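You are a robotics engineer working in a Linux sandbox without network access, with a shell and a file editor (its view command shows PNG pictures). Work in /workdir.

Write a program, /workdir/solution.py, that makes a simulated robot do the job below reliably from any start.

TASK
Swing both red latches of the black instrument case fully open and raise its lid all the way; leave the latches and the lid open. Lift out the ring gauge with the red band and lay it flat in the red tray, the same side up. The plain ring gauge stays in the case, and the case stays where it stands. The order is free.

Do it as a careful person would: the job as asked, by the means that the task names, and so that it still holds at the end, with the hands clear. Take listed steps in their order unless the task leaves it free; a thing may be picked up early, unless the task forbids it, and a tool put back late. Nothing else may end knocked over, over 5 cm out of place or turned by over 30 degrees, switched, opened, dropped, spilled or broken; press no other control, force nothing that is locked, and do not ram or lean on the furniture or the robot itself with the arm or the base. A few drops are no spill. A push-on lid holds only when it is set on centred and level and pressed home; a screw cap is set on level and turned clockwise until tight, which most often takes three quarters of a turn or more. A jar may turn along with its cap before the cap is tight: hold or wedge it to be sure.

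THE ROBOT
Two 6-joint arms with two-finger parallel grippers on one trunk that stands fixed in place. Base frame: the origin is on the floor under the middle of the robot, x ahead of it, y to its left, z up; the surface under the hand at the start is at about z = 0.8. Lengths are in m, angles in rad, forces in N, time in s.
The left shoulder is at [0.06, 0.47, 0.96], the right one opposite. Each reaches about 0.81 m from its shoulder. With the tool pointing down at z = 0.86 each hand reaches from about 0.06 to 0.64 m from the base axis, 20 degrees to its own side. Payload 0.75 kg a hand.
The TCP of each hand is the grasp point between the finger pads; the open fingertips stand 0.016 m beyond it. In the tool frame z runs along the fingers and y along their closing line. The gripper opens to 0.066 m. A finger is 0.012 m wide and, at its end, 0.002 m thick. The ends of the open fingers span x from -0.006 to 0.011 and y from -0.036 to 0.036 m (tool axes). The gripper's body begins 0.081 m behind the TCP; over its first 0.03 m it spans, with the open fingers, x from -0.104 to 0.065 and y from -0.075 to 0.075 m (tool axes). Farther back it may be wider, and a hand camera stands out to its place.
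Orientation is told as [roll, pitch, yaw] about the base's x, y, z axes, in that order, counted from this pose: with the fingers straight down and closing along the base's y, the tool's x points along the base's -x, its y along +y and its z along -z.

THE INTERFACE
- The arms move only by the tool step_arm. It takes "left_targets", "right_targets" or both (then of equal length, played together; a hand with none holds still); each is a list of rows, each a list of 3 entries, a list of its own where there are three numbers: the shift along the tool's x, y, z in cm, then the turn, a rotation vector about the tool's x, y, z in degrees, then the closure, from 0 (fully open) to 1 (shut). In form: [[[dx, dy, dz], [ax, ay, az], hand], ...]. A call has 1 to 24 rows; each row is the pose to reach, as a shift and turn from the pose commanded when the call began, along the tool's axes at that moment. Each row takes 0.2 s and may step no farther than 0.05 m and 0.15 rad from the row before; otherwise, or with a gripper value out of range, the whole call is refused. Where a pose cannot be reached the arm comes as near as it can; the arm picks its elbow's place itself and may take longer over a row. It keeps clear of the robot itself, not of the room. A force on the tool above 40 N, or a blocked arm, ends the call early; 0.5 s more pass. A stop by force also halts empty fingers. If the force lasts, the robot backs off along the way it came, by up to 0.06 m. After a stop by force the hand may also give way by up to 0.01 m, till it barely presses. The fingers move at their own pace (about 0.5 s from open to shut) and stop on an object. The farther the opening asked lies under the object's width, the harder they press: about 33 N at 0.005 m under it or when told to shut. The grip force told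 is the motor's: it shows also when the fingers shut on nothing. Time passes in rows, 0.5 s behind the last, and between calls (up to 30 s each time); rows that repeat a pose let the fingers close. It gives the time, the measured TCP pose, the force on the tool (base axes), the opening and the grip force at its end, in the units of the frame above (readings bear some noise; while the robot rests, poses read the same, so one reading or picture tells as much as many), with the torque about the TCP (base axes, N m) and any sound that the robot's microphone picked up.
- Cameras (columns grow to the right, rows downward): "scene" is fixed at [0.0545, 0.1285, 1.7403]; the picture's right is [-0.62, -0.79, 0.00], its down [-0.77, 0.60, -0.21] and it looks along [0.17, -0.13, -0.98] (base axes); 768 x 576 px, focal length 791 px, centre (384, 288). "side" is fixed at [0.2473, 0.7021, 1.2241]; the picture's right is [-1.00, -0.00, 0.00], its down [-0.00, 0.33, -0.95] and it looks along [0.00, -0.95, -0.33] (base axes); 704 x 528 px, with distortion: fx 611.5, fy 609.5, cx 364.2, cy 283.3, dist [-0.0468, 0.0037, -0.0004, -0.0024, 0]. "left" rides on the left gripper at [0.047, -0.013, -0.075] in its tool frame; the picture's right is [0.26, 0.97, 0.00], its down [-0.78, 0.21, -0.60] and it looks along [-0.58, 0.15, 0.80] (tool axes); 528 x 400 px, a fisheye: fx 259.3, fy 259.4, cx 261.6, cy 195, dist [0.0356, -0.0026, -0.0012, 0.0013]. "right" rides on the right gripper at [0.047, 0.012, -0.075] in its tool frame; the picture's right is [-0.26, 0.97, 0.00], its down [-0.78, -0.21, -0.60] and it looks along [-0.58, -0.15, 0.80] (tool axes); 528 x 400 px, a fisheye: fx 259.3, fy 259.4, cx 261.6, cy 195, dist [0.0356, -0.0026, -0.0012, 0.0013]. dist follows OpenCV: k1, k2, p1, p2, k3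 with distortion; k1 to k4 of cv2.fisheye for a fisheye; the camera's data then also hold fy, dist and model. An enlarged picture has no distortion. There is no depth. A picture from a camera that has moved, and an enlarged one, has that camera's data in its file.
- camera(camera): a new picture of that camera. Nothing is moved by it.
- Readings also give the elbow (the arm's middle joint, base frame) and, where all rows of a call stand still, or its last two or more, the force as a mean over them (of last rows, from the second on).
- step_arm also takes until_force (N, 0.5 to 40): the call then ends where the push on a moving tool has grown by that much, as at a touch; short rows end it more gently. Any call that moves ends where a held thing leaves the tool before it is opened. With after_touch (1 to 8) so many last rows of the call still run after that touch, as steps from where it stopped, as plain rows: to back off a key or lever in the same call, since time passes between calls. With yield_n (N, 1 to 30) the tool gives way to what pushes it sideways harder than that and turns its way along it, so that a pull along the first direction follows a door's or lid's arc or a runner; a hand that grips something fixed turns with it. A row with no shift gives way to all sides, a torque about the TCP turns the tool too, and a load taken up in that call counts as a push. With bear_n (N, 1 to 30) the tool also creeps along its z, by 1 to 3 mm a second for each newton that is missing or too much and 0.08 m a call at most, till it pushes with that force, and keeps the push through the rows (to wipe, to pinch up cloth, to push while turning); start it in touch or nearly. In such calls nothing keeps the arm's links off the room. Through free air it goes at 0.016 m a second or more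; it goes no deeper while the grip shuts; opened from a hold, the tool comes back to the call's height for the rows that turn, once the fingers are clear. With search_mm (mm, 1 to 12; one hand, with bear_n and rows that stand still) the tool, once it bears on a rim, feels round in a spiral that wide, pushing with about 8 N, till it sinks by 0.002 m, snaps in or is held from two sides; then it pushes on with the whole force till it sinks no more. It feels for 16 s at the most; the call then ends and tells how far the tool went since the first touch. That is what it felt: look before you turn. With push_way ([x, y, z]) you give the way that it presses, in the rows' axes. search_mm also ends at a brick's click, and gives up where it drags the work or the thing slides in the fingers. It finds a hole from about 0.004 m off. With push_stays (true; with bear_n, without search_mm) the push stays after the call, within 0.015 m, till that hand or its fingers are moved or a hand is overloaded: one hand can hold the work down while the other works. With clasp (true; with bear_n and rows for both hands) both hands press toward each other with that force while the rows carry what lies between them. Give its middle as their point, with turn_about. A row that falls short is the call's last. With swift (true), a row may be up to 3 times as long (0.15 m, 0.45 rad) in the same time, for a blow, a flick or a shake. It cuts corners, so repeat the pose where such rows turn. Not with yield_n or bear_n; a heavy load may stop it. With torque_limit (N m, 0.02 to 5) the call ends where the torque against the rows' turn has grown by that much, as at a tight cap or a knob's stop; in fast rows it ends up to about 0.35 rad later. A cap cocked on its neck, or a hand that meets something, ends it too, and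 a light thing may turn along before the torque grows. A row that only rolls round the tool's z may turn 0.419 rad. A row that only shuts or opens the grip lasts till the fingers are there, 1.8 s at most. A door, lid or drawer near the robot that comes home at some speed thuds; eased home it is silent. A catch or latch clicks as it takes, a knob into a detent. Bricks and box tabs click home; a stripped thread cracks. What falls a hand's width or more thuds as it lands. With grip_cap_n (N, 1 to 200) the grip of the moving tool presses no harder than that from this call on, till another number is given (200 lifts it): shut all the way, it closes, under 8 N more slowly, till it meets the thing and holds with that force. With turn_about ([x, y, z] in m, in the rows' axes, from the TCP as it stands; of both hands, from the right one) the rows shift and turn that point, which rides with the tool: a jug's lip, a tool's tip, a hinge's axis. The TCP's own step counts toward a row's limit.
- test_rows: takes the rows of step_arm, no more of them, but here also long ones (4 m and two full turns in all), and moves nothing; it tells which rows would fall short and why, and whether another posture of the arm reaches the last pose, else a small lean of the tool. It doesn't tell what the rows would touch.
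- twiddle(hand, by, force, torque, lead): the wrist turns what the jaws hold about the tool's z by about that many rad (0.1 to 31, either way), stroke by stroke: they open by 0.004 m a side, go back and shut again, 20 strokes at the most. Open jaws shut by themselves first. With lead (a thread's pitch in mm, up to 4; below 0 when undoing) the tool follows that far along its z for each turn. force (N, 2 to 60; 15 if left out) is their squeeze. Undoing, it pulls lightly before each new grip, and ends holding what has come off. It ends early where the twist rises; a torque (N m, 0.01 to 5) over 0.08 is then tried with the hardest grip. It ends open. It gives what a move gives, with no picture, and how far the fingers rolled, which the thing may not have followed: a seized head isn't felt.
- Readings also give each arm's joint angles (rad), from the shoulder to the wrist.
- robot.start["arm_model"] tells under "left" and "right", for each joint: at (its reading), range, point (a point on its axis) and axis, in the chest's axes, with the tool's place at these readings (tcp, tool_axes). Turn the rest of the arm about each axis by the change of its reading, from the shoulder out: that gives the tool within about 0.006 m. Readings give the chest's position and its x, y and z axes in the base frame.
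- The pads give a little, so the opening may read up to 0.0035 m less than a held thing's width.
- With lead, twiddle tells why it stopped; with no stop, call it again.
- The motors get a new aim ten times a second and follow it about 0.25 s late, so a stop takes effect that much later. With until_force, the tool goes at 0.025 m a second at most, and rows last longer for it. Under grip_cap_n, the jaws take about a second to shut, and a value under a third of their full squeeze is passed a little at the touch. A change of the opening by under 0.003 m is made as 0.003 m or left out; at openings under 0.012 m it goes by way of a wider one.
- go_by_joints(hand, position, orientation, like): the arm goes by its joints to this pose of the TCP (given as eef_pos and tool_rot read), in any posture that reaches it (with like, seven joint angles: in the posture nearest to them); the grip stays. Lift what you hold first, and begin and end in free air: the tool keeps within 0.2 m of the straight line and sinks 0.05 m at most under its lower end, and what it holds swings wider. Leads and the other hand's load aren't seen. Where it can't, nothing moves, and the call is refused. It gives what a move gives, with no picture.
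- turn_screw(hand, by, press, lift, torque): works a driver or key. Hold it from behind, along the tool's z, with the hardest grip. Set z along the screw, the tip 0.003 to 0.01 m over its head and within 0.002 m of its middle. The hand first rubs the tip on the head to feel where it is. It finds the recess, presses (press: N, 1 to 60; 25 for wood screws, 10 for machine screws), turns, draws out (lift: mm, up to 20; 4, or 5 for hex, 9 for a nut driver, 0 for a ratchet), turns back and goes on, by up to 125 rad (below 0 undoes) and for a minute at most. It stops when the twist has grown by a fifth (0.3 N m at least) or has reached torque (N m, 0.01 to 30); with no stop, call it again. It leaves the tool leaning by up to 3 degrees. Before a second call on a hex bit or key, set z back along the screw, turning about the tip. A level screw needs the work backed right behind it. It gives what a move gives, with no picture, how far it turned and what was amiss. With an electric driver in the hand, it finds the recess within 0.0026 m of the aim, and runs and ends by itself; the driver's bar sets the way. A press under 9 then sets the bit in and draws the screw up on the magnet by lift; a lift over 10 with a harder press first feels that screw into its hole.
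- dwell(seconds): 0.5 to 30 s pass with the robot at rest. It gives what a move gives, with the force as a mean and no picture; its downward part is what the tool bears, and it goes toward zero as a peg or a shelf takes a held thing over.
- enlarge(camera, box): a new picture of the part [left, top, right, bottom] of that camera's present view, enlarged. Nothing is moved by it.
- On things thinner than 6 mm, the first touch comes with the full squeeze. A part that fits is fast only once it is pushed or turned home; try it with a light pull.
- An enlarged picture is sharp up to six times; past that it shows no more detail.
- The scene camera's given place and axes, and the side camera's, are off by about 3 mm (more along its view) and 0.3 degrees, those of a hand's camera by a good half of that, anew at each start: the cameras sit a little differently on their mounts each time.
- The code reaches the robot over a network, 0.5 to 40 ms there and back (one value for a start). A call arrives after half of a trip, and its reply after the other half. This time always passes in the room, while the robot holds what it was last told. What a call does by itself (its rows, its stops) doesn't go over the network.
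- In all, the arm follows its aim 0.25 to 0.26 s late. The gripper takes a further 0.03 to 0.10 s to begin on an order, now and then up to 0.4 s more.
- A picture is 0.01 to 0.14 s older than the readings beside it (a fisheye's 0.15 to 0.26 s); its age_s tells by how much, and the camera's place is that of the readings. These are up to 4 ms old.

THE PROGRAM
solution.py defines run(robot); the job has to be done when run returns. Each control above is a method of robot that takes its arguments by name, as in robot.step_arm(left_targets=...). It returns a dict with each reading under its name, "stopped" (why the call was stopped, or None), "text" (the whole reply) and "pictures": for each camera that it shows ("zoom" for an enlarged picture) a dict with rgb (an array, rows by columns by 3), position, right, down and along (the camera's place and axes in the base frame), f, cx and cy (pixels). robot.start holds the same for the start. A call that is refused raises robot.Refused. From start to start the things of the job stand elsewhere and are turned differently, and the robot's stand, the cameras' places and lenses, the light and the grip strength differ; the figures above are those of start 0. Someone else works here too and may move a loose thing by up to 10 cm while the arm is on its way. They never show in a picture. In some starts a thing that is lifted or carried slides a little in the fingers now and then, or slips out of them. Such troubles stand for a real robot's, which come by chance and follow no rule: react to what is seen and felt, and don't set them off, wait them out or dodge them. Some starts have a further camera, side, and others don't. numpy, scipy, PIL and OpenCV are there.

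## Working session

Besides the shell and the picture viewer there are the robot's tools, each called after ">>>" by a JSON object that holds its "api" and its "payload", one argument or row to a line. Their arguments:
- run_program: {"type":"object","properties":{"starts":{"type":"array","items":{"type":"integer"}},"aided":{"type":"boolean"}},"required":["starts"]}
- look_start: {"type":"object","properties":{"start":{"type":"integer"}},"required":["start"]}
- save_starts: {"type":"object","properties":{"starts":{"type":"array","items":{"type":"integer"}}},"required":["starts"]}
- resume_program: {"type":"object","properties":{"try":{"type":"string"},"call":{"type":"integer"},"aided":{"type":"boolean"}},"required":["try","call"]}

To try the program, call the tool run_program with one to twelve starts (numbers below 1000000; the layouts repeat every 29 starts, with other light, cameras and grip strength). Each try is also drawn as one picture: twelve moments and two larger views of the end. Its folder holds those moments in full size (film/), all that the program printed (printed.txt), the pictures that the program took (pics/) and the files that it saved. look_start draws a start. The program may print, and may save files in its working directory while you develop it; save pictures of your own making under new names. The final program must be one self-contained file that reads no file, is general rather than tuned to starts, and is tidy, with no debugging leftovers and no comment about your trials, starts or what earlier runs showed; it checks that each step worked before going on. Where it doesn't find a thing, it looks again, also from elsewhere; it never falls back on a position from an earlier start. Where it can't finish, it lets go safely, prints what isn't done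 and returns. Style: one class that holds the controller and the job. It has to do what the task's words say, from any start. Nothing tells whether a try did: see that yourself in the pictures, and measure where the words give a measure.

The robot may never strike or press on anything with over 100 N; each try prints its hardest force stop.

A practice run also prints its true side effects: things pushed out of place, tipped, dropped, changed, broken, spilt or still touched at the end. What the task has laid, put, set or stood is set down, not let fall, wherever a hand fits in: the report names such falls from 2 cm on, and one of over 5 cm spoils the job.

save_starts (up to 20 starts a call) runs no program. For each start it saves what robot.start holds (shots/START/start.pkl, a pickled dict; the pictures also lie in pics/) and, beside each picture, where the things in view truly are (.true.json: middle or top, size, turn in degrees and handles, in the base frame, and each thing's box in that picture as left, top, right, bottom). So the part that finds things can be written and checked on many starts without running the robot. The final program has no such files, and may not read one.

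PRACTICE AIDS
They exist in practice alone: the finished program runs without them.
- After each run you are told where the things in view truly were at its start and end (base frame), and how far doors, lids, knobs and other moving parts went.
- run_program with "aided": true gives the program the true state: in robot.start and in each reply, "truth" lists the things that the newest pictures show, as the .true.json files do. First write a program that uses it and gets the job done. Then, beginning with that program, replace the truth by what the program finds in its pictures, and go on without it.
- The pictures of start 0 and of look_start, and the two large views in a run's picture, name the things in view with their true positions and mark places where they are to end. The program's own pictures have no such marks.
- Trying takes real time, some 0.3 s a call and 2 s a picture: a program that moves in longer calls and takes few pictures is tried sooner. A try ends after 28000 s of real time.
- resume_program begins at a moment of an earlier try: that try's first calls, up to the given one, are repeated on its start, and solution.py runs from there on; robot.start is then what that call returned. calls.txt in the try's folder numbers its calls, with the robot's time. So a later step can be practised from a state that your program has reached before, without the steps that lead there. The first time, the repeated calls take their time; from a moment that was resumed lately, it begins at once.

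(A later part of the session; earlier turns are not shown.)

```bash
cd /workdir && wc -l dev/job.py && sed -n 1,420p dev/job.py
```

```text
1021 dev/job.py
"""Open the instrument case and move the red-banded ring gauge into the red tray."""
import contextlib
import itertools

import cv2
import numpy as np
from scipy.ndimage import map_coordinates
from scipy.optimize import least_squares, minimize
from scipy.spatial.transform import Rotation

MM = 0.001
UP = np.array([0.0, 0.0, 1.0])
HANDS = ("left", "right")
SIDE = {"left": 1, "right": -1}

# The robot. Points on the fingers are given in the tool's axes.
JOINTS = [0, 1, 3, 4, 5, 6]
JOINT_LAG = np.radians([[-0.15, -1.4, -0.35, -0.05, -0.1, -0.1], [0.15, 0.5, 0.4, 0.05, 0.1, 0.1]])
JOINT_STIFFNESS = np.array([43, 265, 227, 11, 37, 10])
POINTING_DOWN = np.diag([-1.0, 1.0, -1.0])
ARM_REACH = 0.597
WRIST_TO_TCP = 0.2
OPENING = 0.066
NOSE = np.array([-1.6, 0, 16]) * MM
HEEL = np.array([7.7, 0, 16]) * MM
PAD = np.array([3, 0, 9]) * MM
FINGER_EDGES = np.array([[[14.07, 11.09, -10], [7.66, 4.19, 15.88]],
                         [[7.66, 0, 15.88], [-1.64, 0, 16.02]],
                         [[-1.64, 0, 16.02], [-10.46, 2.3, -10]]]) * MM

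# The case. Its origin lies between the latch pivots; x points to the hinge, y to the left.
BENCH_Z = 0.8
PIVOT_Z = BENCH_Z + 0.019
WALL_Z = BENCH_Z + 0.036
LATCH_SPACING = 0.184
LATCH_OPEN = 80
KEEPER_WIDTH = 0.024
CASE_MIDDLE = np.array([94, 0, 0]) * MM
CASE_SIZE = np.array([180, 240]) * MM
HINGE = np.array([184, 0, 17]) * MM
LID_OPEN = 100

# The ring gauge, whose band runs round its middle, and the tray.
RING_RADIUS = 0.03
BAND_RADIUS = 0.0303
RING_WEIGHT = 3.5
BAND_Z = BENCH_Z + 0.014
CARRY_Z = WALL_Z + 0.021
APPROACH = (0.022, 0.012)
TRAY_SIZE = np.array([140, 110]) * MM
TRAY_RIM_Z = BENCH_Z + 0.025


class CaseJob:
    """Controller for the two arms and their cameras, and the job done with them."""

    def __init__(self, robot):
        self.robot = robot
        self.now = robot.start
        self.model = robot.start["arm_model"]
        self.chest = np.array(robot.start["chest position"])
        self.sent = {hand: self.reading(hand) for hand in HANDS}
        self.aim_joints = {hand: self.joints(hand) for hand in HANDS}
        self.lag = {hand: JOINT_LAG.copy() for hand in HANDS}
        self.sense = {hand: np.ones(6, int) for hand in HANDS}
        self.closure = dict.fromkeys(HANDS, 0.0)
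        self.load = dict.fromkeys(HANDS, 0.0)
        self.finger_views = {hand: [] for hand in HANDS}
        self.finger_votes = dict.fromkeys(HANDS, 0.0)
        self.camera_error = {hand: np.zeros(3) for hand in HANDS}
        # What the looks at the latches refine: both arms' joint offsets, and the case's x, y and yaw.
        self.estimate = np.zeros(15)
        self.spread = np.diag(np.r_[np.full(12, np.radians(1.5)), np.ones(3)] ** 2)
        self.case_origin = np.zeros(3)
        self.latch_shape = self.latch_parts()
        self.latch_angle = dict.fromkeys(HANDS, 0.0)
        self.latch_touched = dict.fromkeys(HANDS, False)
        self.tray = np.zeros(3)
        self.hand_shape = self.hand_points()
        self.undone = ["the left latch", "the right latch", "the lid", "the ring gauge"]

    # ------------------------------------------------------------------ geometry

    @staticmethod
    def turn(axis, degrees):
        return Rotation.from_euler(axis, degrees, degrees=True).as_matrix()

    def tool(self, lean, yaw):
        """Tool axes with the fingers leaning forward from straight down, heading along yaw."""
        return self.turn("z", yaw) @ self.turn("y", -lean) @ POINTING_DOWN

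    @property
    def case_yaw(self):
        return np.degrees(self.estimate[14])

    def case_axes(self, pitch=0.0):
        return self.turn("z", self.case_yaw) @ self.turn("y", pitch)

    def on_case(self, point):
        return self.case_origin + self.case_axes() @ point

    def pivot(self, side):
        return self.on_case([0, SIDE[side] * LATCH_SPACING / 2, 0])

    @staticmethod
    def other(hand):
        return HANDS[hand == "left"]

    def shoulder(self, hand):
        return self.chest + self.model[hand]["point"][1]

    def stretch(self, hand, position, axes):
        """Distance from shoulder to wrist that a tool pose needs."""
        return np.linalg.norm(position - WRIST_TO_TCP * axes[:, 2] - self.shoulder(hand))

    def nearer_hand(self, point):
        return min(HANDS, key=lambda hand: np.linalg.norm(point - self.shoulder(hand)))

    # ------------------------------------------------------------------ the arms

    def forward(self, hand, joints):
        """TCP, tool axes and Jacobian at these joint angles."""
        model = self.model[hand]
        frame, origin, ways, points = np.eye(3), self.chest, [], []
        for index, angle in zip(JOINTS, joints):
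            axis, point = np.array(model["axis"][index]), np.array(model["point"][index])
            ways.append(frame @ axis)
            points.append(origin + frame @ point)
            frame = frame @ cv2.Rodrigues(axis / np.linalg.norm(axis) * (angle - model["at"][index]))[0]
            origin = points[-1] - frame @ point
        position = origin + frame @ model["tcp"]
        axes = Rotation.from_matrix(frame @ np.transpose(model["tool_axes"])).as_matrix()
        return position, axes, np.hstack([np.cross(ways, position - points), ways]).T

    def inverse(self, hand, position, axes, joints):
        """Joint angles near the given ones that bring the tool as near to the pose as can be."""
        low, high = np.array(self.model[hand]["range"])[JOINTS].T
        for _ in range(12):
            here, frame, jacobian = self.forward(hand, joints)
            error = np.r_[position - here, Rotation.from_matrix(axes @ frame.T).as_rotvec()]
            if np.linalg.norm(error) < 2e-5:
                break
            step = np.linalg.solve(jacobian.T @ jacobian + 1e-4 * np.eye(6), jacobian.T @ error)
            joints = np.clip(joints + step / max(1, np.abs(step).max() / 0.2), low + 0.06, high - 0.06)
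        return joints

    def offsets(self, hand):
        first = 6 * HANDS.index(hand)
        return self.estimate[first:first + 6]

    def reading(self, hand):
        axes = Rotation.from_euler("xyz", self.now[hand + "_tool_rot"]).as_matrix() @ POINTING_DOWN
        return np.array(self.now[hand + "_eef_pos"]), axes

    def joints(self, hand):
        return self.inverse(hand, *self.reading(hand), np.array(self.now[hand + "_joint angles"])[JOINTS])

    def pose(self, hand):
        """Where the tool is: its reading, corrected for the joint offsets."""
        return self.forward(hand, self.joints(hand) + self.offsets(hand))[:2]

    def aim(self, hand):
        """Where the tool is meant to be."""
        return self.forward(hand, self.aim_joints[hand] + self.offsets(hand))[:2]

    def width(self, hand):
        return self.now[hand + "_width"]

    @staticmethod
    def line(start, end, step, most_turn):
        """Evenly spaced poses after start, up to end."""
        spin = Rotation.from_matrix(end[1] @ start[1].T).as_rotvec()
        count = int(max(np.linalg.norm(end[0] - start[0]) / step, np.linalg.norm(spin) / most_turn)) + 1
        return [(start[0] + share * (end[0] - start[0]), Rotation.from_rotvec(share * spin).as_matrix() @ start[1])
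                for share in np.arange(1, count + 1) / count]

    def command(self, hand):
        """The pose to order so that each joint, trailing by its friction and its load, rests at its aim."""
        joints = self.aim_joints[hand]
        sag = self.load[hand] * self.forward(hand, joints)[2][2] / JOINT_STIFFNESS
        return self.forward(hand, joints + sag + self.lag[hand][self.sense[hand], range(6)])[:2]

    def send(self, hand, commands):
        """Order the poses one after another; false if the robot stopped on the way."""
        poses = [self.sent[hand]]
        for pose in commands:
            poses += self.line(poses[-1], pose, 0.048, 0.145)
        poses = poses[1:] + poses[-1:]
        for first in range(0, len(poses), 24):
            part = poses[first:first + 24]
            origin, frame = self.sent[hand]
            rows = [[(100 * frame.T @ (position - origin)).tolist(),
                     Rotation.from_matrix(frame.T @ axes).as_rotvec(degrees=True).tolist(),
                     self.closure[hand]] for position, axes in part]
            self.now = self.robot.step_arm(**{hand + "_targets": rows})
            self.sent[hand] = part[-1]
            if self.now["stopped"]:
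                self.resume(hand)
                return False
        return True

    def resume(self, hand):
        """After a stop, go on from where the hand is."""
        self.sent[hand] = self.reading(hand)
        self.aim_joints[hand] = self.joints(hand)

    def play(self, hand, poses):
        """Run the tool through the poses."""
        commands = []
        for position, axes in poses:
            before = self.aim_joints[hand]
            after = self.inverse(hand, position, axes, before + self.offsets(hand)) - self.offsets(hand)
            self.sense[hand] = np.where(abs(after - before) > 5e-4, after > before, self.sense[hand])
            self.aim_joints[hand] = after
            commands.append(self.command(hand))
        return self.send(hand, commands)

    def move(self, hand, position, axes, step=0.025):
        """Go along a straight line, slowing down at its end."""
        poses = [self.aim(hand)] + self.line(self.aim(hand), (position, axes), step, 0.11)
        return self.play(hand, poses[1:-1] + self.line(poses[-2], poses[-1], step / 2.5, 0.045))

    def shift(self, hand, offset, step=0.015):
        position, axes = self.aim(hand)
        return self.move(hand, position + offset, axes, step)

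    def settle(self, hand, rounds, tolerance=0.9 * MM):
        """In free air, learn how far each joint trails and close the gap to the aim."""
        for _ in range(rounds):
            if np.linalg.norm(self.aim(hand)[0] - self.pose(hand)[0]) < tolerance:
                break
            error = self.aim_joints[hand] - self.joints(hand)
            self.lag[hand][self.sense[hand], range(6)] += 0.8 * error
            self.lag[hand] = np.clip(self.lag[hand], JOINT_LAG - 0.025, JOINT_LAG + 0.025)
            self.sense[hand] = np.where(abs(error) > 1e-3, error > 0, self.sense[hand])
            if not self.send(hand, [self.command(hand)]):
                return False
        return True

    def go(self, hand, position, axes, rounds=1, step=0.025):
        return self.move(hand, position, axes, step) and self.settle(hand, rounds)

    def swing(self, hand, centre, degrees, step=4):
        """Turn the hand rigidly about the line through centre along the case's y."""
        position, axes = self.aim(hand)
        count = int(abs(degrees) / step) + 1
        turns = [self.case_axes(degrees * k / count) @ self.case_axes().T for k in range(1, count + 1)]
        return self.play(hand, [(centre + turn @ (position - centre), turn @ axes) for turn in turns])

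    def grip(self, hand, closure):
        self.closure[hand] = closure
        self.send(hand, [self.sent[hand]])
        return self.width(hand)

    def change_posture(self, hand, position, axes, wrist):
        """Go by the joints to a pose, with the three wrist joints near the given angles."""
        joints = np.r_[self.aim_joints[hand][:3], wrist]
        for _ in range(4):
            joints = self.inverse(hand, position, axes, joints)
        self.aim_joints[hand] = joints - self.offsets(hand)
        self.sent[hand] = position, axes = self.forward(hand, self.aim_joints[hand])[:2]
        self.now = self.robot.go_by_joints(
            hand=hand, position=position.tolist(), like=np.insert(self.aim_joints[hand], 2, 0).tolist(),
            orientation=Rotation.from_matrix(axes @ POINTING_DOWN).as_euler("xyz").tolist())
        if self.now["stopped"]:
            self.resume(hand)
            raise RuntimeError(f"the {hand} arm was stopped on its way")

    def wrist_bent_up(self, hand):
        return self.aim_joints[hand][4] < 0

    def sideways_stand(self, hand):
        """A pose in free air from which the hand can reach sideways with its wrist bent up."""
        return np.array([0.29, 0.14 * SIDE[hand], 1.0]), self.tool(75, -70 * SIDE[hand])

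    def park(self, hand):
        """Draw the empty hand back over the gap in front of the bench, on its own side."""
        position, axes = self.aim(hand)
        rest = np.array([0.22, 0.42 * SIDE[hand], 1.1]), self.tool(10, -20 * SIDE[hand])
        if np.linalg.norm(position - rest[0]) < 0.04:
            return
        self.closure[hand] = 0.0
        if self.wrist_bent_up(hand):
            stand, axes = self.sideways_stand(hand)
            self.move(hand, np.r_[position[:2], 0.96], axes)
            self.move(hand, stand, axes, 0.035)
            self.change_posture(hand, *rest, [0, 1.5, 0])
            return
        if position[2] < 0.95:
            self.move(hand, np.array([position[0] - 0.04, position[1], 0.97]), axes)
        self.move(hand, *rest, 0.035)

    # ------------------------------------------------------------------ cameras

    @staticmethod
    def project(view, points):
        offsets = np.atleast_2d(points) - view["position"]
        x, y, z = offsets @ view["right"], offsets @ view["down"], offsets @ view["along"]
        if view.get("model") == "fisheye":
            radius = np.hypot(x, y) + 1e-12
            angle = np.arctan2(radius, z)
            scale = angle * np.polyval([*view["dist"][::-1], 1], angle ** 2) / radius
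        else:
            scale = 1 / z
        return np.stack([view["cx"] + view["f"] * x * scale,
                         view["cy"] + view.get("fy", view["f"]) * y * scale], -1)

    @staticmethod
    def rays(view, pixels):
        flat = (np.atleast_2d(pixels) - [view["cx"], view["cy"]]) / [view["f"], view.get("fy", view["f"])]
        if view.get("model") == "fisheye":
            radius = np.linalg.norm(flat, axis=1) + 1e-12
            angle = radius
            for _ in range(8):
                angle = radius / np.polyval([*view["dist"][::-1], 1], angle ** 2)
            local = np.c_[flat * (np.sin(angle) / radius)[:, None], np.cos(angle)]
        else:
            if "dist" in view:
                flat = cv2.undistortPoints(flat[:, None], np.eye(3), np.array(view["dist"]))[:, 0]
            local = np.c_[flat, np.ones(len(flat))]
        world = local @ np.array([view["right"], view["down"], view["along"]])
        return world / np.linalg.norm(world, axis=1, keepdims=True)

    def on_level(self, view, pixels, z):
        """Where the pixels' rays meet the level plane at height z."""
        rays = self.rays(view, pixels)
        return view["position"] + rays * ((z - view["position"][2]) / np.minimum(rays[:, 2:], -1e-3))

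    def corrected(self, camera, picture):
        """The picture with the place and axes that its camera truly has."""
        view = dict(picture, position=np.array(picture["position"], float))
        if camera in HANDS:
            (read, read_axes), (position, axes) = self.reading(camera), self.pose(camera)
            view["position"] = position + axes @ (read_axes.T @ (view["position"] - read) - self.camera_error[camera])
            view.update({key: axes @ read_axes.T @ view[key] for key in ("right", "down", "along")})
        return view

    def look(self, camera, calibrate=False):
        picture = self.robot.camera(camera=camera)["pictures"][camera]
        if calibrate:
            self.calibrate(camera, picture)
        return self.corrected(camera, picture)

    def enlarge(self, camera, view, point, half):
        """An enlarged picture round the point, which the given view shows."""
        rows, columns = view["rgb"].shape[:2]
        u, v = np.clip(self.project(view, point)[0], half, [columns - half, rows - half]).astype(int).tolist()
        reply = self.robot.enlarge(camera=camera, box=[u - half, v - half, u + half, v + half])
        return self.corrected(camera, reply["pictures"]["zoom"])

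    def calibrate(self, hand, picture):
        """Find how the hand's camera sits on its mount from the finger edges that it sees."""
        position, axes = self.reading(hand)
        points, along, sides = [], [], []
        for side, (start, end) in itertools.product((-1, 1), FINGER_EDGES):
            for share in np.linspace(0.12, 0.9, 14 if abs(end[2] - start[2]) > 0.01 else 8):
                point = start + share * (end - start) + [0, self.width(hand) / 2, 0]
                points.append(position + axes @ (point * [1, side, 1]))
                along.append(axes @ ((end - start) * [1, side, 1]))
                sides.append([side])
        points = np.array(points)
        way = self.project(picture, points + 0.03 * np.array(along)) - self.project(picture, points)
        normal = way[:, ::-1] * [-1, 1] * sides / np.linalg.norm(way, axis=1, keepdims=True)
        grey = cv2.GaussianBlur(picture["rgb"].mean(2, dtype=np.float32), (0, 0), 0.8)
        slopes = np.gradient(grey)[::-1]

        def score(errors):
            moved = points + (np.atleast_2d(errors) * MM @ axes.T)[:, None]
            where = self.project(picture, moved.reshape(-1, 3)).T[::-1]
            edge = sum(map_coordinates(slope, where, order=1).reshape(-1, len(points)) * part
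                       for slope, part in zip(slopes, normal.T))
            return (np.sign(edge) * np.log1p(np.abs(edge) / 3.6)).mean(1)

        grid = np.array(list(itertools.product(range(-7, 8), repeat=3)), float)
        self.finger_views[hand].append(score)
        self.finger_votes[hand] = self.finger_votes[hand] + score(grid)
        best = grid[np.argmax(self.finger_votes[hand])]
        fit = minimize(lambda error: -sum(view(error)[0] for view in self.finger_views[hand]), best,
                       method="Nelder-Mead",
                       options=dict(xatol=0.03, fatol=1e-3, initial_simplex=best + 0.6 * np.eye(4, 3)))
        self.camera_error[hand] = fit.x * MM

    def lookouts(self):
        """Pictures of the bench from one place after another, with the arms out of the way."""
        for hand in HANDS:
            self.park(hand)
        yield self.look("scene")
        for y, hand in itertools.product((0.2, 0.0), HANDS):
            self.move(hand, np.array([0.22, y * SIDE[hand], 1.03]), self.tool(0, 0))
            view = self.look(hand)
            self.park(hand)
            yield view

    @staticmethod
    def redness(view):
        image = cv2.GaussianBlur(view["rgb"].astype(np.float32), (0, 0), 0.7)
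        excess = image[..., 0] - image[..., 1:].max(2)
        return excess, (excess > 35) & (excess > 0.3 * image[..., 0])

    def red_patches(self, view, least):
        """Outlines of the red patches with at least so many pixels."""
        excess, mask = self.redness(view)
        _, labels, stats, _ = cv2.connectedComponentsWithStats(mask.astype(np.uint8))
        outlines = []
        for label in np.flatnonzero(stats[1:, 4] >= least) + 1:
            x, y, wide, high, _ = stats[label]
            corner = np.maximum([x - 4, y - 4], 0)
            window = np.s_[corner[1]:y + high + 4, corner[0]:x + wide + 4]
            patch = labels[window] == label
            values = excess[window] / np.percentile(excess[window][patch], 70)
            fine = cv2.resize(values * cv2.dilate(patch.astype(np.uint8), np.ones((5, 5))), None, fx=4, fy=4) > 0.52
            contours, _ = cv2.findContours(fine.astype(np.uint8), cv2.RETR_EXTERNAL, cv2.CHAIN_APPROX_SIMPLE)
            areas = np.array([cv2.contourArea(contour) for contour in contours])
            outline = np.vstack(list(itertools.compress(contours, areas >= 0.12 * areas.max())))
            outlines.append((outline[:, 0] + 0.5) / 4 - 0.5 + corner)
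        return outlines

    # ------------------------------------------------------------------ the case

    @staticmethod
```

```bash
cd /workdir && sed -n 420,760p dev/job.py
```

```text
    @staticmethod
    def latch_parts():
        """Points that span the plate, the hook and the pin of a shut latch, from its pivot."""
        ball = np.array([way for way in itertools.product((-1, 0, 1), repeat=3) if any(way)], float)
        ball /= np.linalg.norm(ball, axis=1, keepdims=True)
        plate = np.array(list(itertools.product((-5.9, -5.3), (-11.9, 11.9), (-1.3, 32.4))))
        hook = list(itertools.product((-5.9, 4), (-13.9, 13.9), (27.3, 34.3)))
        pin = [(3.3 * np.cos(angle), y, 3.3 * np.sin(angle))
               for angle in np.arange(12) * np.pi / 6 for y in (-13.5, 13.5)]
        return [np.reshape(part, (-1, 3)) * MM for part in (plate[:, None] + 2.1 * ball, hook, pin)]

    def latch_middle(self, side):
        """The middle of a latch as it now stands, from its pivot."""
        return self.case_axes(-self.latch_angle[side]) @ np.array([-3, 0, 18]) * MM

    def latch_pair(self, view):
        """The case's x, y and yaw from two latch-sized red patches that stand as its latches do."""
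        spots = []
        for outline in self.red_patches(view, 25):
            spot = {}
            for side in HANDS:
                middle = self.latch_middle(side)
                flat = self.on_level(view, outline, PIVOT_Z + middle[2])
                spot[side] = (flat.min(0) + flat.max(0)) / 2 - middle
            if 0.018 < np.ptp(flat, axis=0).max() < 0.08:
                spots.append(spot)
        best, least = None, 16
        for left, right in itertools.permutations(spots, 2):
            span = left["left"] - right["right"]
            yaw = np.arctan2(-span[0], span[1])
            cost = ((np.linalg.norm(span) - LATCH_SPACING) / 0.005) ** 2 + (yaw / 0.19) ** 2
            if cost < least:
                best, least = np.r_[(left["left"] + right["right"])[:2] / 2, yaw], cost
        return best

    def find_case(self):
        for view in self.lookouts():
            found = self.latch_pair(view)
            if found is not None:
                self.estimate[12:] = found
                self.spread[12:], self.spread[:, 12:] = 0, 0
                self.doubt_case(*((0.03, 4) if view.get("model") == "fisheye" else (0.008, 0.8)))
                self.case_origin = np.r_[found[:2], PIVOT_Z]
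                return
        raise RuntimeError("the case was not found")

    def doubt_case(self, distance, degrees):
        """Allow for the case having shifted and turned by about so much."""
        self.spread[12:, 12:] += np.diag([distance, distance, np.radians(degrees)]) ** 2

    def latch_pixels(self, view, side, guess, points):
        """Where latch points show, for a guess of its shift (mm) and its roll, opening angle and yaw."""
        axes = self.case_axes() @ self.turn("yxz", [-guess[4], guess[3], guess[5]])
        return self.project(view, points @ axes.T + self.pivot(side) + guess[:3] * MM)

    def latch_outline(self, view, side, guess):
        """The latch's shadow in the view, latch points along its outline, and the outline's normals there."""
        shadow, points, normals = np.zeros(view["rgb"].shape[:2], np.uint8), [], []
        for part in self.latch_shape:
            pixels = self.latch_pixels(view, side, guess, part)
            hull = cv2.convexHull(pixels.astype(np.float32), returnPoints=False)[:, 0]
            cv2.fillConvexPoly(shadow, np.round(pixels[hull]).astype(np.int32), 1)
            for first, second in zip(hull, np.roll(hull, -1)):
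                way = pixels[second] - pixels[first]
                count = min(round(np.linalg.norm(way) / 6), 60)
                points += [part[first] + (k + 0.5) / count * (part[second] - part[first]) for k in range(count)]
                normals += [way[::-1] * [1, -1] / np.linalg.norm(way)] * count
        points, normals = np.array(points), np.array(normals)
        outside = self.latch_pixels(view, side, guess, points) + 2.5 * normals
        on_bracket = (abs(points) < [0.0035, 0.0095, 0.0035]).all(1)
        free = (map_coordinates(shadow, outside.T[::-1], order=0) == 0) & ~on_bracket
        return shadow, points[free], normals[free]

    def match_latch(self, view, side, excess, angle):
        """How well a latch opened by this angle covers something red, and a guess of its place there."""
        guess = np.array([0, 0, 0, 0, angle, 0.0])
        shadow = self.latch_outline(view, side, guess)[0][::4, ::4].astype(np.float32)
        stencil = 2 * shadow - cv2.dilate(shadow, np.ones((9, 9)))
        scores = cv2.matchTemplate(np.pad(np.clip(excess[::4, ::4] / 50 - 0.5, -0.5, 0.5), 60), stencil, cv2.TM_CCORR)
        _, score, _, place = cv2.minMaxLoc(scores)
        middle = self.pivot(side) + self.latch_middle(side)
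        ray = self.rays(view, self.project(view, middle) + 4 * (np.array(place) - 60))[0]
        guess[:3] = (view["position"] + ray * np.linalg.norm(middle - view["position"]) - middle) / MM
        return score, guess

    def snap_latch(self, view, side, excess, guess):
        """Draw the latch's outline onto the edges of the red; gives the share that lies on one, and the fit."""
        bright = cv2.GaussianBlur(view["rgb"][..., 0].astype(np.float32), (0, 0), 0.7)
        for reach in (30, 22, 16, 12, 8, 5, 4):
            _, points, normals = self.latch_outline(view, side, guess)
            steps = np.arange(-reach, reach + 0.1, 0.5)
            probes = self.latch_pixels(view, side, guess, points)[:, None] + steps[:, None] * normals[:, None]

            def sample(image, outward):
                return map_coordinates(image, (probes + outward * normals[:, None]).T[::-1], order=1, mode="nearest").T

            fall = np.maximum(1.5 * (sample(excess, -1.5) - sample(excess, 1.5)),
                              (sample(bright, -1.5) - sample(bright, 1.5)) * (sample(bright, -5) > 215))
            fall *= 1 - 0.8 * np.tanh(np.maximum(sample(excess, 5), 0) / 50)
            best = np.arange(len(points)), np.argmax(fall * (1 - 0.4 * (steps / reach) ** 2), axis=1)
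            edge = fall[best] > 15

            def residuals(x):
                misses = np.sum((self.latch_pixels(view, side, x, points) - probes[best]) * normals, axis=1)
                return np.r_[misses[edge] / (0.5 + reach / 8), x[:3] / 25, x[[3, 5]] / 4, (x[4] - guess[4]) / 20]

            guess = least_squares(residuals, guess, loss="cauchy", max_nfev=12).x
        return np.sum(abs(residuals(guess)[:-6]) < 1.5) / max(len(points), 60), guess

    def fit_latch(self, view, side):
        """Pivot, and roll, opening angle and yaw in the case's axes, of the latch in a close view."""
        excess, _ = self.redness(view)
        angles = range(0, LATCH_OPEN + 1, 10) if self.latch_touched[side] else (-4, 0, 4)
        matches = sorted((self.match_latch(view, side, excess, angle) for angle in angles), key=lambda match: -match[0])
        share, fit = max((self.snap_latch(view, side, excess, match[1]) for match in matches[:3]), key=lambda fit: fit[0])
        self.last = share
        if share < 0.6 or np.linalg.norm(fit[:3]) > 45:
            return None
        return self.pivot(side) + fit[:3] * MM, fit[3:]

    def sight_latch(self, hand, side, calibrate=False):
        """Measure a latch with the hand's camera, and refine the case's place and the joint offsets."""
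        view = self.enlarge(hand, self.look(hand, calibrate), self.pivot(side) + self.latch_middle(side), 80)
        found = self.fit_latch(view, side)
        if found is None:
            return False
        pivot, (roll, angle, yaw) = found
        position, _, jacobian = self.forward(hand, self.joints(hand) + self.offsets(hand))
        sway = np.vstack([jacobian[:3] + np.cross(jacobian[3:].T, pivot - position).T,
                          self.case_axes().T @ jacobian[3:]])
        arm = self.pivot(side) - self.case_origin
        columns = 6 * HANDS.index(hand) + np.arange(6)
        effect = np.zeros((6, 15))
        effect[:, columns] = -sway
        effect[:2, 12:14], effect[:3, 14], effect[5, 14] = np.eye(2), np.cross(UP, arm), 1
        surprise = np.r_[pivot - arm - [*self.estimate[12:14], PIVOT_Z], np.radians([roll, -angle, yaw])]
        noise = np.diag(np.r_[np.array([0.8, 0.8, 1.2]) * MM,
                              np.radians([0.7, 1000 if self.latch_touched[side] else 1, 0.9])] ** 2)
        if surprise @ np.linalg.solve(effect @ self.spread @ effect.T + noise, surprise) > 35:
            self.doubt_case(0.03, 8)
        gain = self.spread @ effect.T @ np.linalg.inv(effect @ self.spread @ effect.T + noise)
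        change = gain @ surprise
        self.estimate = self.estimate + change
        self.spread = self.spread - gain @ effect @ self.spread
        moved = sway @ change[columns]
        self.case_origin = self.case_origin + pivot + moved[:3] - self.pivot(side)
        self.latch_angle[side] = angle - np.degrees(moved[4]) if self.latch_touched[side] else 0.0
        return True

    def beside(self, side, spot, point=NOSE, twist=0):
        """A pose of that side's hand, reaching along the case's front from its end.

        It brings a point of the finger next to the case to a spot given in mm from the latch's
        pivot, with y toward the case's end; twist rolls the finger's upper edge off the case.
        """
        sign = SIDE[side]
        axes = self.tool(55, self.case_yaw - 70 * sign) @ self.turn("z", sign * twist)
        finger = point + [0, sign * OPENING * (1 - self.closure[side]) / 2, 0]
        return self.pivot(side) + self.case_axes() @ (np.multiply(spot, [1, sign, 1]) * MM) - axes @ finger, axes

    def watch_latch(self, side):
        """Bring that side's hand beside the latch and measure it from above and from its own level."""
        self.closure[side] = 0.0
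        arriving = not self.wrist_bent_up(side)
        if arriving:
            self.park(self.other(side))
            self.park(side)
            stand, axes = self.sideways_stand(side)
            self.change_posture(side, stand, axes, [-1, -0.7, 0.7])
            self.look(side, calibrate=True)
            self.move(side, self.beside(side, [0, 45, 130])[0], axes, 0.035)
        self.go(side, *self.beside(side, [0, 45, 60]), 0)
        return self.sight_latch(side, side, arriving)

    def pry_latch(self, side, height):
        """Slide a fingertip into the slot behind the latch and twist it there, as one would a coin."""
        if not (self.go(side, *self.beside(side, [-2, 36, height]), 1, 0.015) and self.sight_latch(side, side)):
            return
        self.closure[side] = 0.72
        if self.go(side, *self.beside(side, [0, 23, height]), 3, 0.01):
            self.latch_touched[side] = True
            slide = [self.beside(side, [1, y, height]) for y in np.linspace(20, 6, 6)]
            twist = [self.beside(side, [min(angle / 8 - 0.8, 3.5), 11, height - 7.6], HEEL, angle)
                     for angle in range(0, 55, 4)]
            if self.play(side, slide):
                self.play(side, twist)
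            self.doubt_case(0.002, 0.7)
        self.shift(side, self.case_axes() @ [-0.002, 0.026 * SIDE[side], 0.009], 0.01)

    def sweep_latch(self, side):
        """Take the loose latch down to its stop with a fingertip on its inner face."""
        self.closure[side] = 0.4
        if self.go(side, *self.beside(side, [-2, 28, 16]), 2, 0.015):
            self.play(side, [self.beside(side, spot) for spot in (
                [-2, 20, 16], [-2, 13, 15], [-2, 7, 15], [-2, 6, 15], [-5, 6, 14], [-8, 6, 13], [-11, 6, 12],
                [-14, 6, 11], [-16, 6, 9], [-18, 5, 7], [-19, 4, 4], [-19, 3, 1])])
            self.doubt_case(0.002, 0.7)
        self.shift(side, self.case_axes() @ [0, 0.026 * SIDE[side], 0.016], 0.012)

    def open_latch(self, side):
        heights = itertools.cycle((15, 17, 13))
        swept = False
        for _ in range(9):
            if not self.watch_latch(side):
                self.find_case()
            elif self.latch_angle[side] < 7:
                self.pry_latch(side, next(heights))
            elif self.latch_angle[side] < LATCH_OPEN - 2.5 or not swept:
                self.sweep_latch(side)
                swept = True
            else:
                self.undone.remove(f"the {side} latch")
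                return
        if self.latch_angle[side] < LATCH_OPEN / 2:
            raise RuntimeError(f"the {side} latch does not open")

    # ------------------------------------------------------------------ the lid

    def before_latch(self, hand, spot, lean):
        """A pose facing the case, with the fingertips at a spot given in mm from that hand's latch pivot."""
        axes = self.tool(lean, self.case_yaw)
        return self.pivot(hand) + self.case_axes() @ spot * MM - axes @ NOSE, axes

    def hover_latch(self, hand, spot, lean, closure=0.0):
        self.closure[hand] = closure
        self.go(hand, *self.before_latch(hand, spot, lean))
        return self.sight_latch(hand, hand, calibrate=not closure)

    def pinch_keeper(self, hand):
        """Close the fingers on both sides of the keeper, the lid's lug behind that hand's latch."""
        if not (self.hover_latch(hand, [-15, 0, 65], 10) and self.hover_latch(hand, [-15, 0, 65], 45)
                and self.hover_latch(hand, [-5, 0, 37], 45, 0.25)):
            return False
        reached = self.go(hand, *self.before_latch(hand, [3.5, 0, 23], 45), 3, 0.015)
        self.doubt_case(0.004, 1.5)
        return reached and abs(self.grip(hand, 1.0) - KEEPER_WIDTH) < 4 * MM

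    def lift_lid(self, hand):
        """Lift the lid part of the way by its keeper; its hinge then holds it."""
        held = (self.pinch_keeper(hand)
                and self.swing(hand, self.on_case(HINGE), 38, 3)
                and self.width(hand) > KEEPER_WIDTH - 4 * MM)
        self.grip(hand, 0.0)
        self.shift(hand, self.case_axes() @ [-0.05, 0, 0.01])
        return held

    def lid_angle(self, point):
        """How far the lid is open if its inner face passes through the point."""
        local = self.case_axes().T @ (point - self.on_case(HINGE))
        return np.degrees(np.arctan2(local[2], -local[0]))

    def push_lid(self, hand, start, end):
        """Push the lid on from inside with the shut fingertips, and tell where these got to."""
        hinge = self.on_case(HINGE + [0, SIDE[hand] * 0.055, 0])
        axes = self.tool(72, self.case_yaw)

        def spot(angle, radius=0.16, gap=0.0):
            return hinge + self.case_axes(angle) @ [-radius, 0, -gap] - axes @ NOSE, axes

        self.closure[hand] = 0.97
        if start < 60:
            self.go(hand, *spot(start, 0.215, 0.025))
            self.move(hand, *spot(start, 0.16, 0.025), 0.015)
        else:
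            self.go(hand, *spot(start, 0.16, 0.025))
        self.play(hand, [spot(angle) for angle in (*np.arange(start - 5, end - 7, 3), *np.linspace(end - 6, end, 7))])
        position, axes = self.pose(hand)
        self.shift(hand, self.case_axes() @ [-0.06, 0, 0], 0.025)
        return position + axes @ NOSE

    def raise_lid(self):
        """Open the lid in stages, measuring the case after each: a lid that meets something shifts it."""
        hand = self.nearer_hand(self.case_origin)
        self.park(self.other(hand))
        self.park(hand)
        for _ in range(3):
            if self.lift_lid(hand):
                break
            self.find_case()
        else:
            raise RuntimeError("the lid could not be lifted")
        angle, goal = 34, LID_OPEN - 13
        for _ in range(8):
            tip = self.push_lid(hand, angle, goal)
            shortfall = np.clip(goal - self.lid_angle(tip), 0, 8)
            self.doubt_case(0.015, 5)
            if not self.hover_latch(hand, [-15, 0, 65], 45):
                self.find_case()
                self.hover_latch(hand, [-15, 0, 65], 45)
            angle = self.lid_angle(tip)
            if angle > LID_OPEN - 1.2:
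                self.undone.remove("the lid")
                return
            goal = min(angle + 7, LID_OPEN + 0.5) + shortfall
        if angle < 80:
            raise RuntimeError("the lid does not open far enough")

    # ------------------------------------------------------------------ seeing the ring and the tray

    def band_rays(self, view):
        """The steep rays on which the picture shows thin red lines."""
        excess, _ = self.redness(view)
        size = int(view["f"] / 16) | 1
        thin = cv2.morphologyEx(excess, cv2.MORPH_TOPHAT, cv2.getStructuringElement(cv2.MORPH_ELLIPSE, (size, size)))
        least = np.maximum.reduce([0.5 * excess, 0.2 * view["rgb"][..., 0], 0.5 * cv2.dilate(thin, np.ones((7, 7)))])
        rays = self.rays(view, np.argwhere((np.minimum(thin, excess) > least) & (thin > 18))[:, ::-1])
        return rays[rays[:, 2] < -0.3]

    def fit_ring(self, view):
        """Middle and axis of the ring whose red band the picture shows, or None."""
        eye, rays = view["position"], self.band_rays(view)
        if len(rays) < 40:
            return None
        flat = (eye + rays * (BAND_Z - eye[2]) / rays[:, 2:])[:, :2]
        cells = np.unique(np.round(flat / 0.002), axis=0) * 0.002
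        ways = np.arctan2(*(cells - eye[:2]).T[::-1])[:, None] + np.linspace(-1.4, 1.4, 29)
        votes, xs, ys = np.histogram2d((cells[:, :1] + BAND_RADIUS * np.cos(ways)).ravel(),
                                       (cells[:, 1:] + BAND_RADIUS * np.sin(ways)).ravel(),
                                       300, eye[:2, None] + [-0.45, 0.45])
        votes = cv2.GaussianBlur(votes, (0, 0), 1)
        for _ in range(4):
            row, column = np.unravel_index(np.argmax(votes), votes.shape)
            cv2.circle(votes, (int(column), int(row)), 7, 0, -1)
            guess = np.array([xs[row] + 0.0015, ys[column] + 0.0015, BAND_Z])
            near = rays[np.linalg.norm(flat - guess[:2], axis=1) < BAND_RADIUS + 0.014]
            ring = self.fit_band(eye, near[::len(near) // 600 + 1], guess) if len(near) >= 40 else None
            if ring is not None:
                return ring
        return None

    def fit_band(self, eye, rays, guess):
        """The circle through the rays, if they follow a long enough arc of it on the camera's side."""
        distance = np.linalg.norm(eye - guess)

        def misses(x):
            frame = self.turn("xy", x[3:])
            start, ways = (eye - guess - x[:3] * MM) @ frame, rays @ frame
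            hits = start[:2] - ways[:, :2] * start[2] / ways[:, 2:]
            radius = np.linalg.norm(hits, axis=1)
            outward = np.sum(hits * ways[:, :2], axis=1) / radius
            bearing = np.angle((hits @ [1, 1j]) / (start[:2] @ [1, 1j]), deg=True)
```

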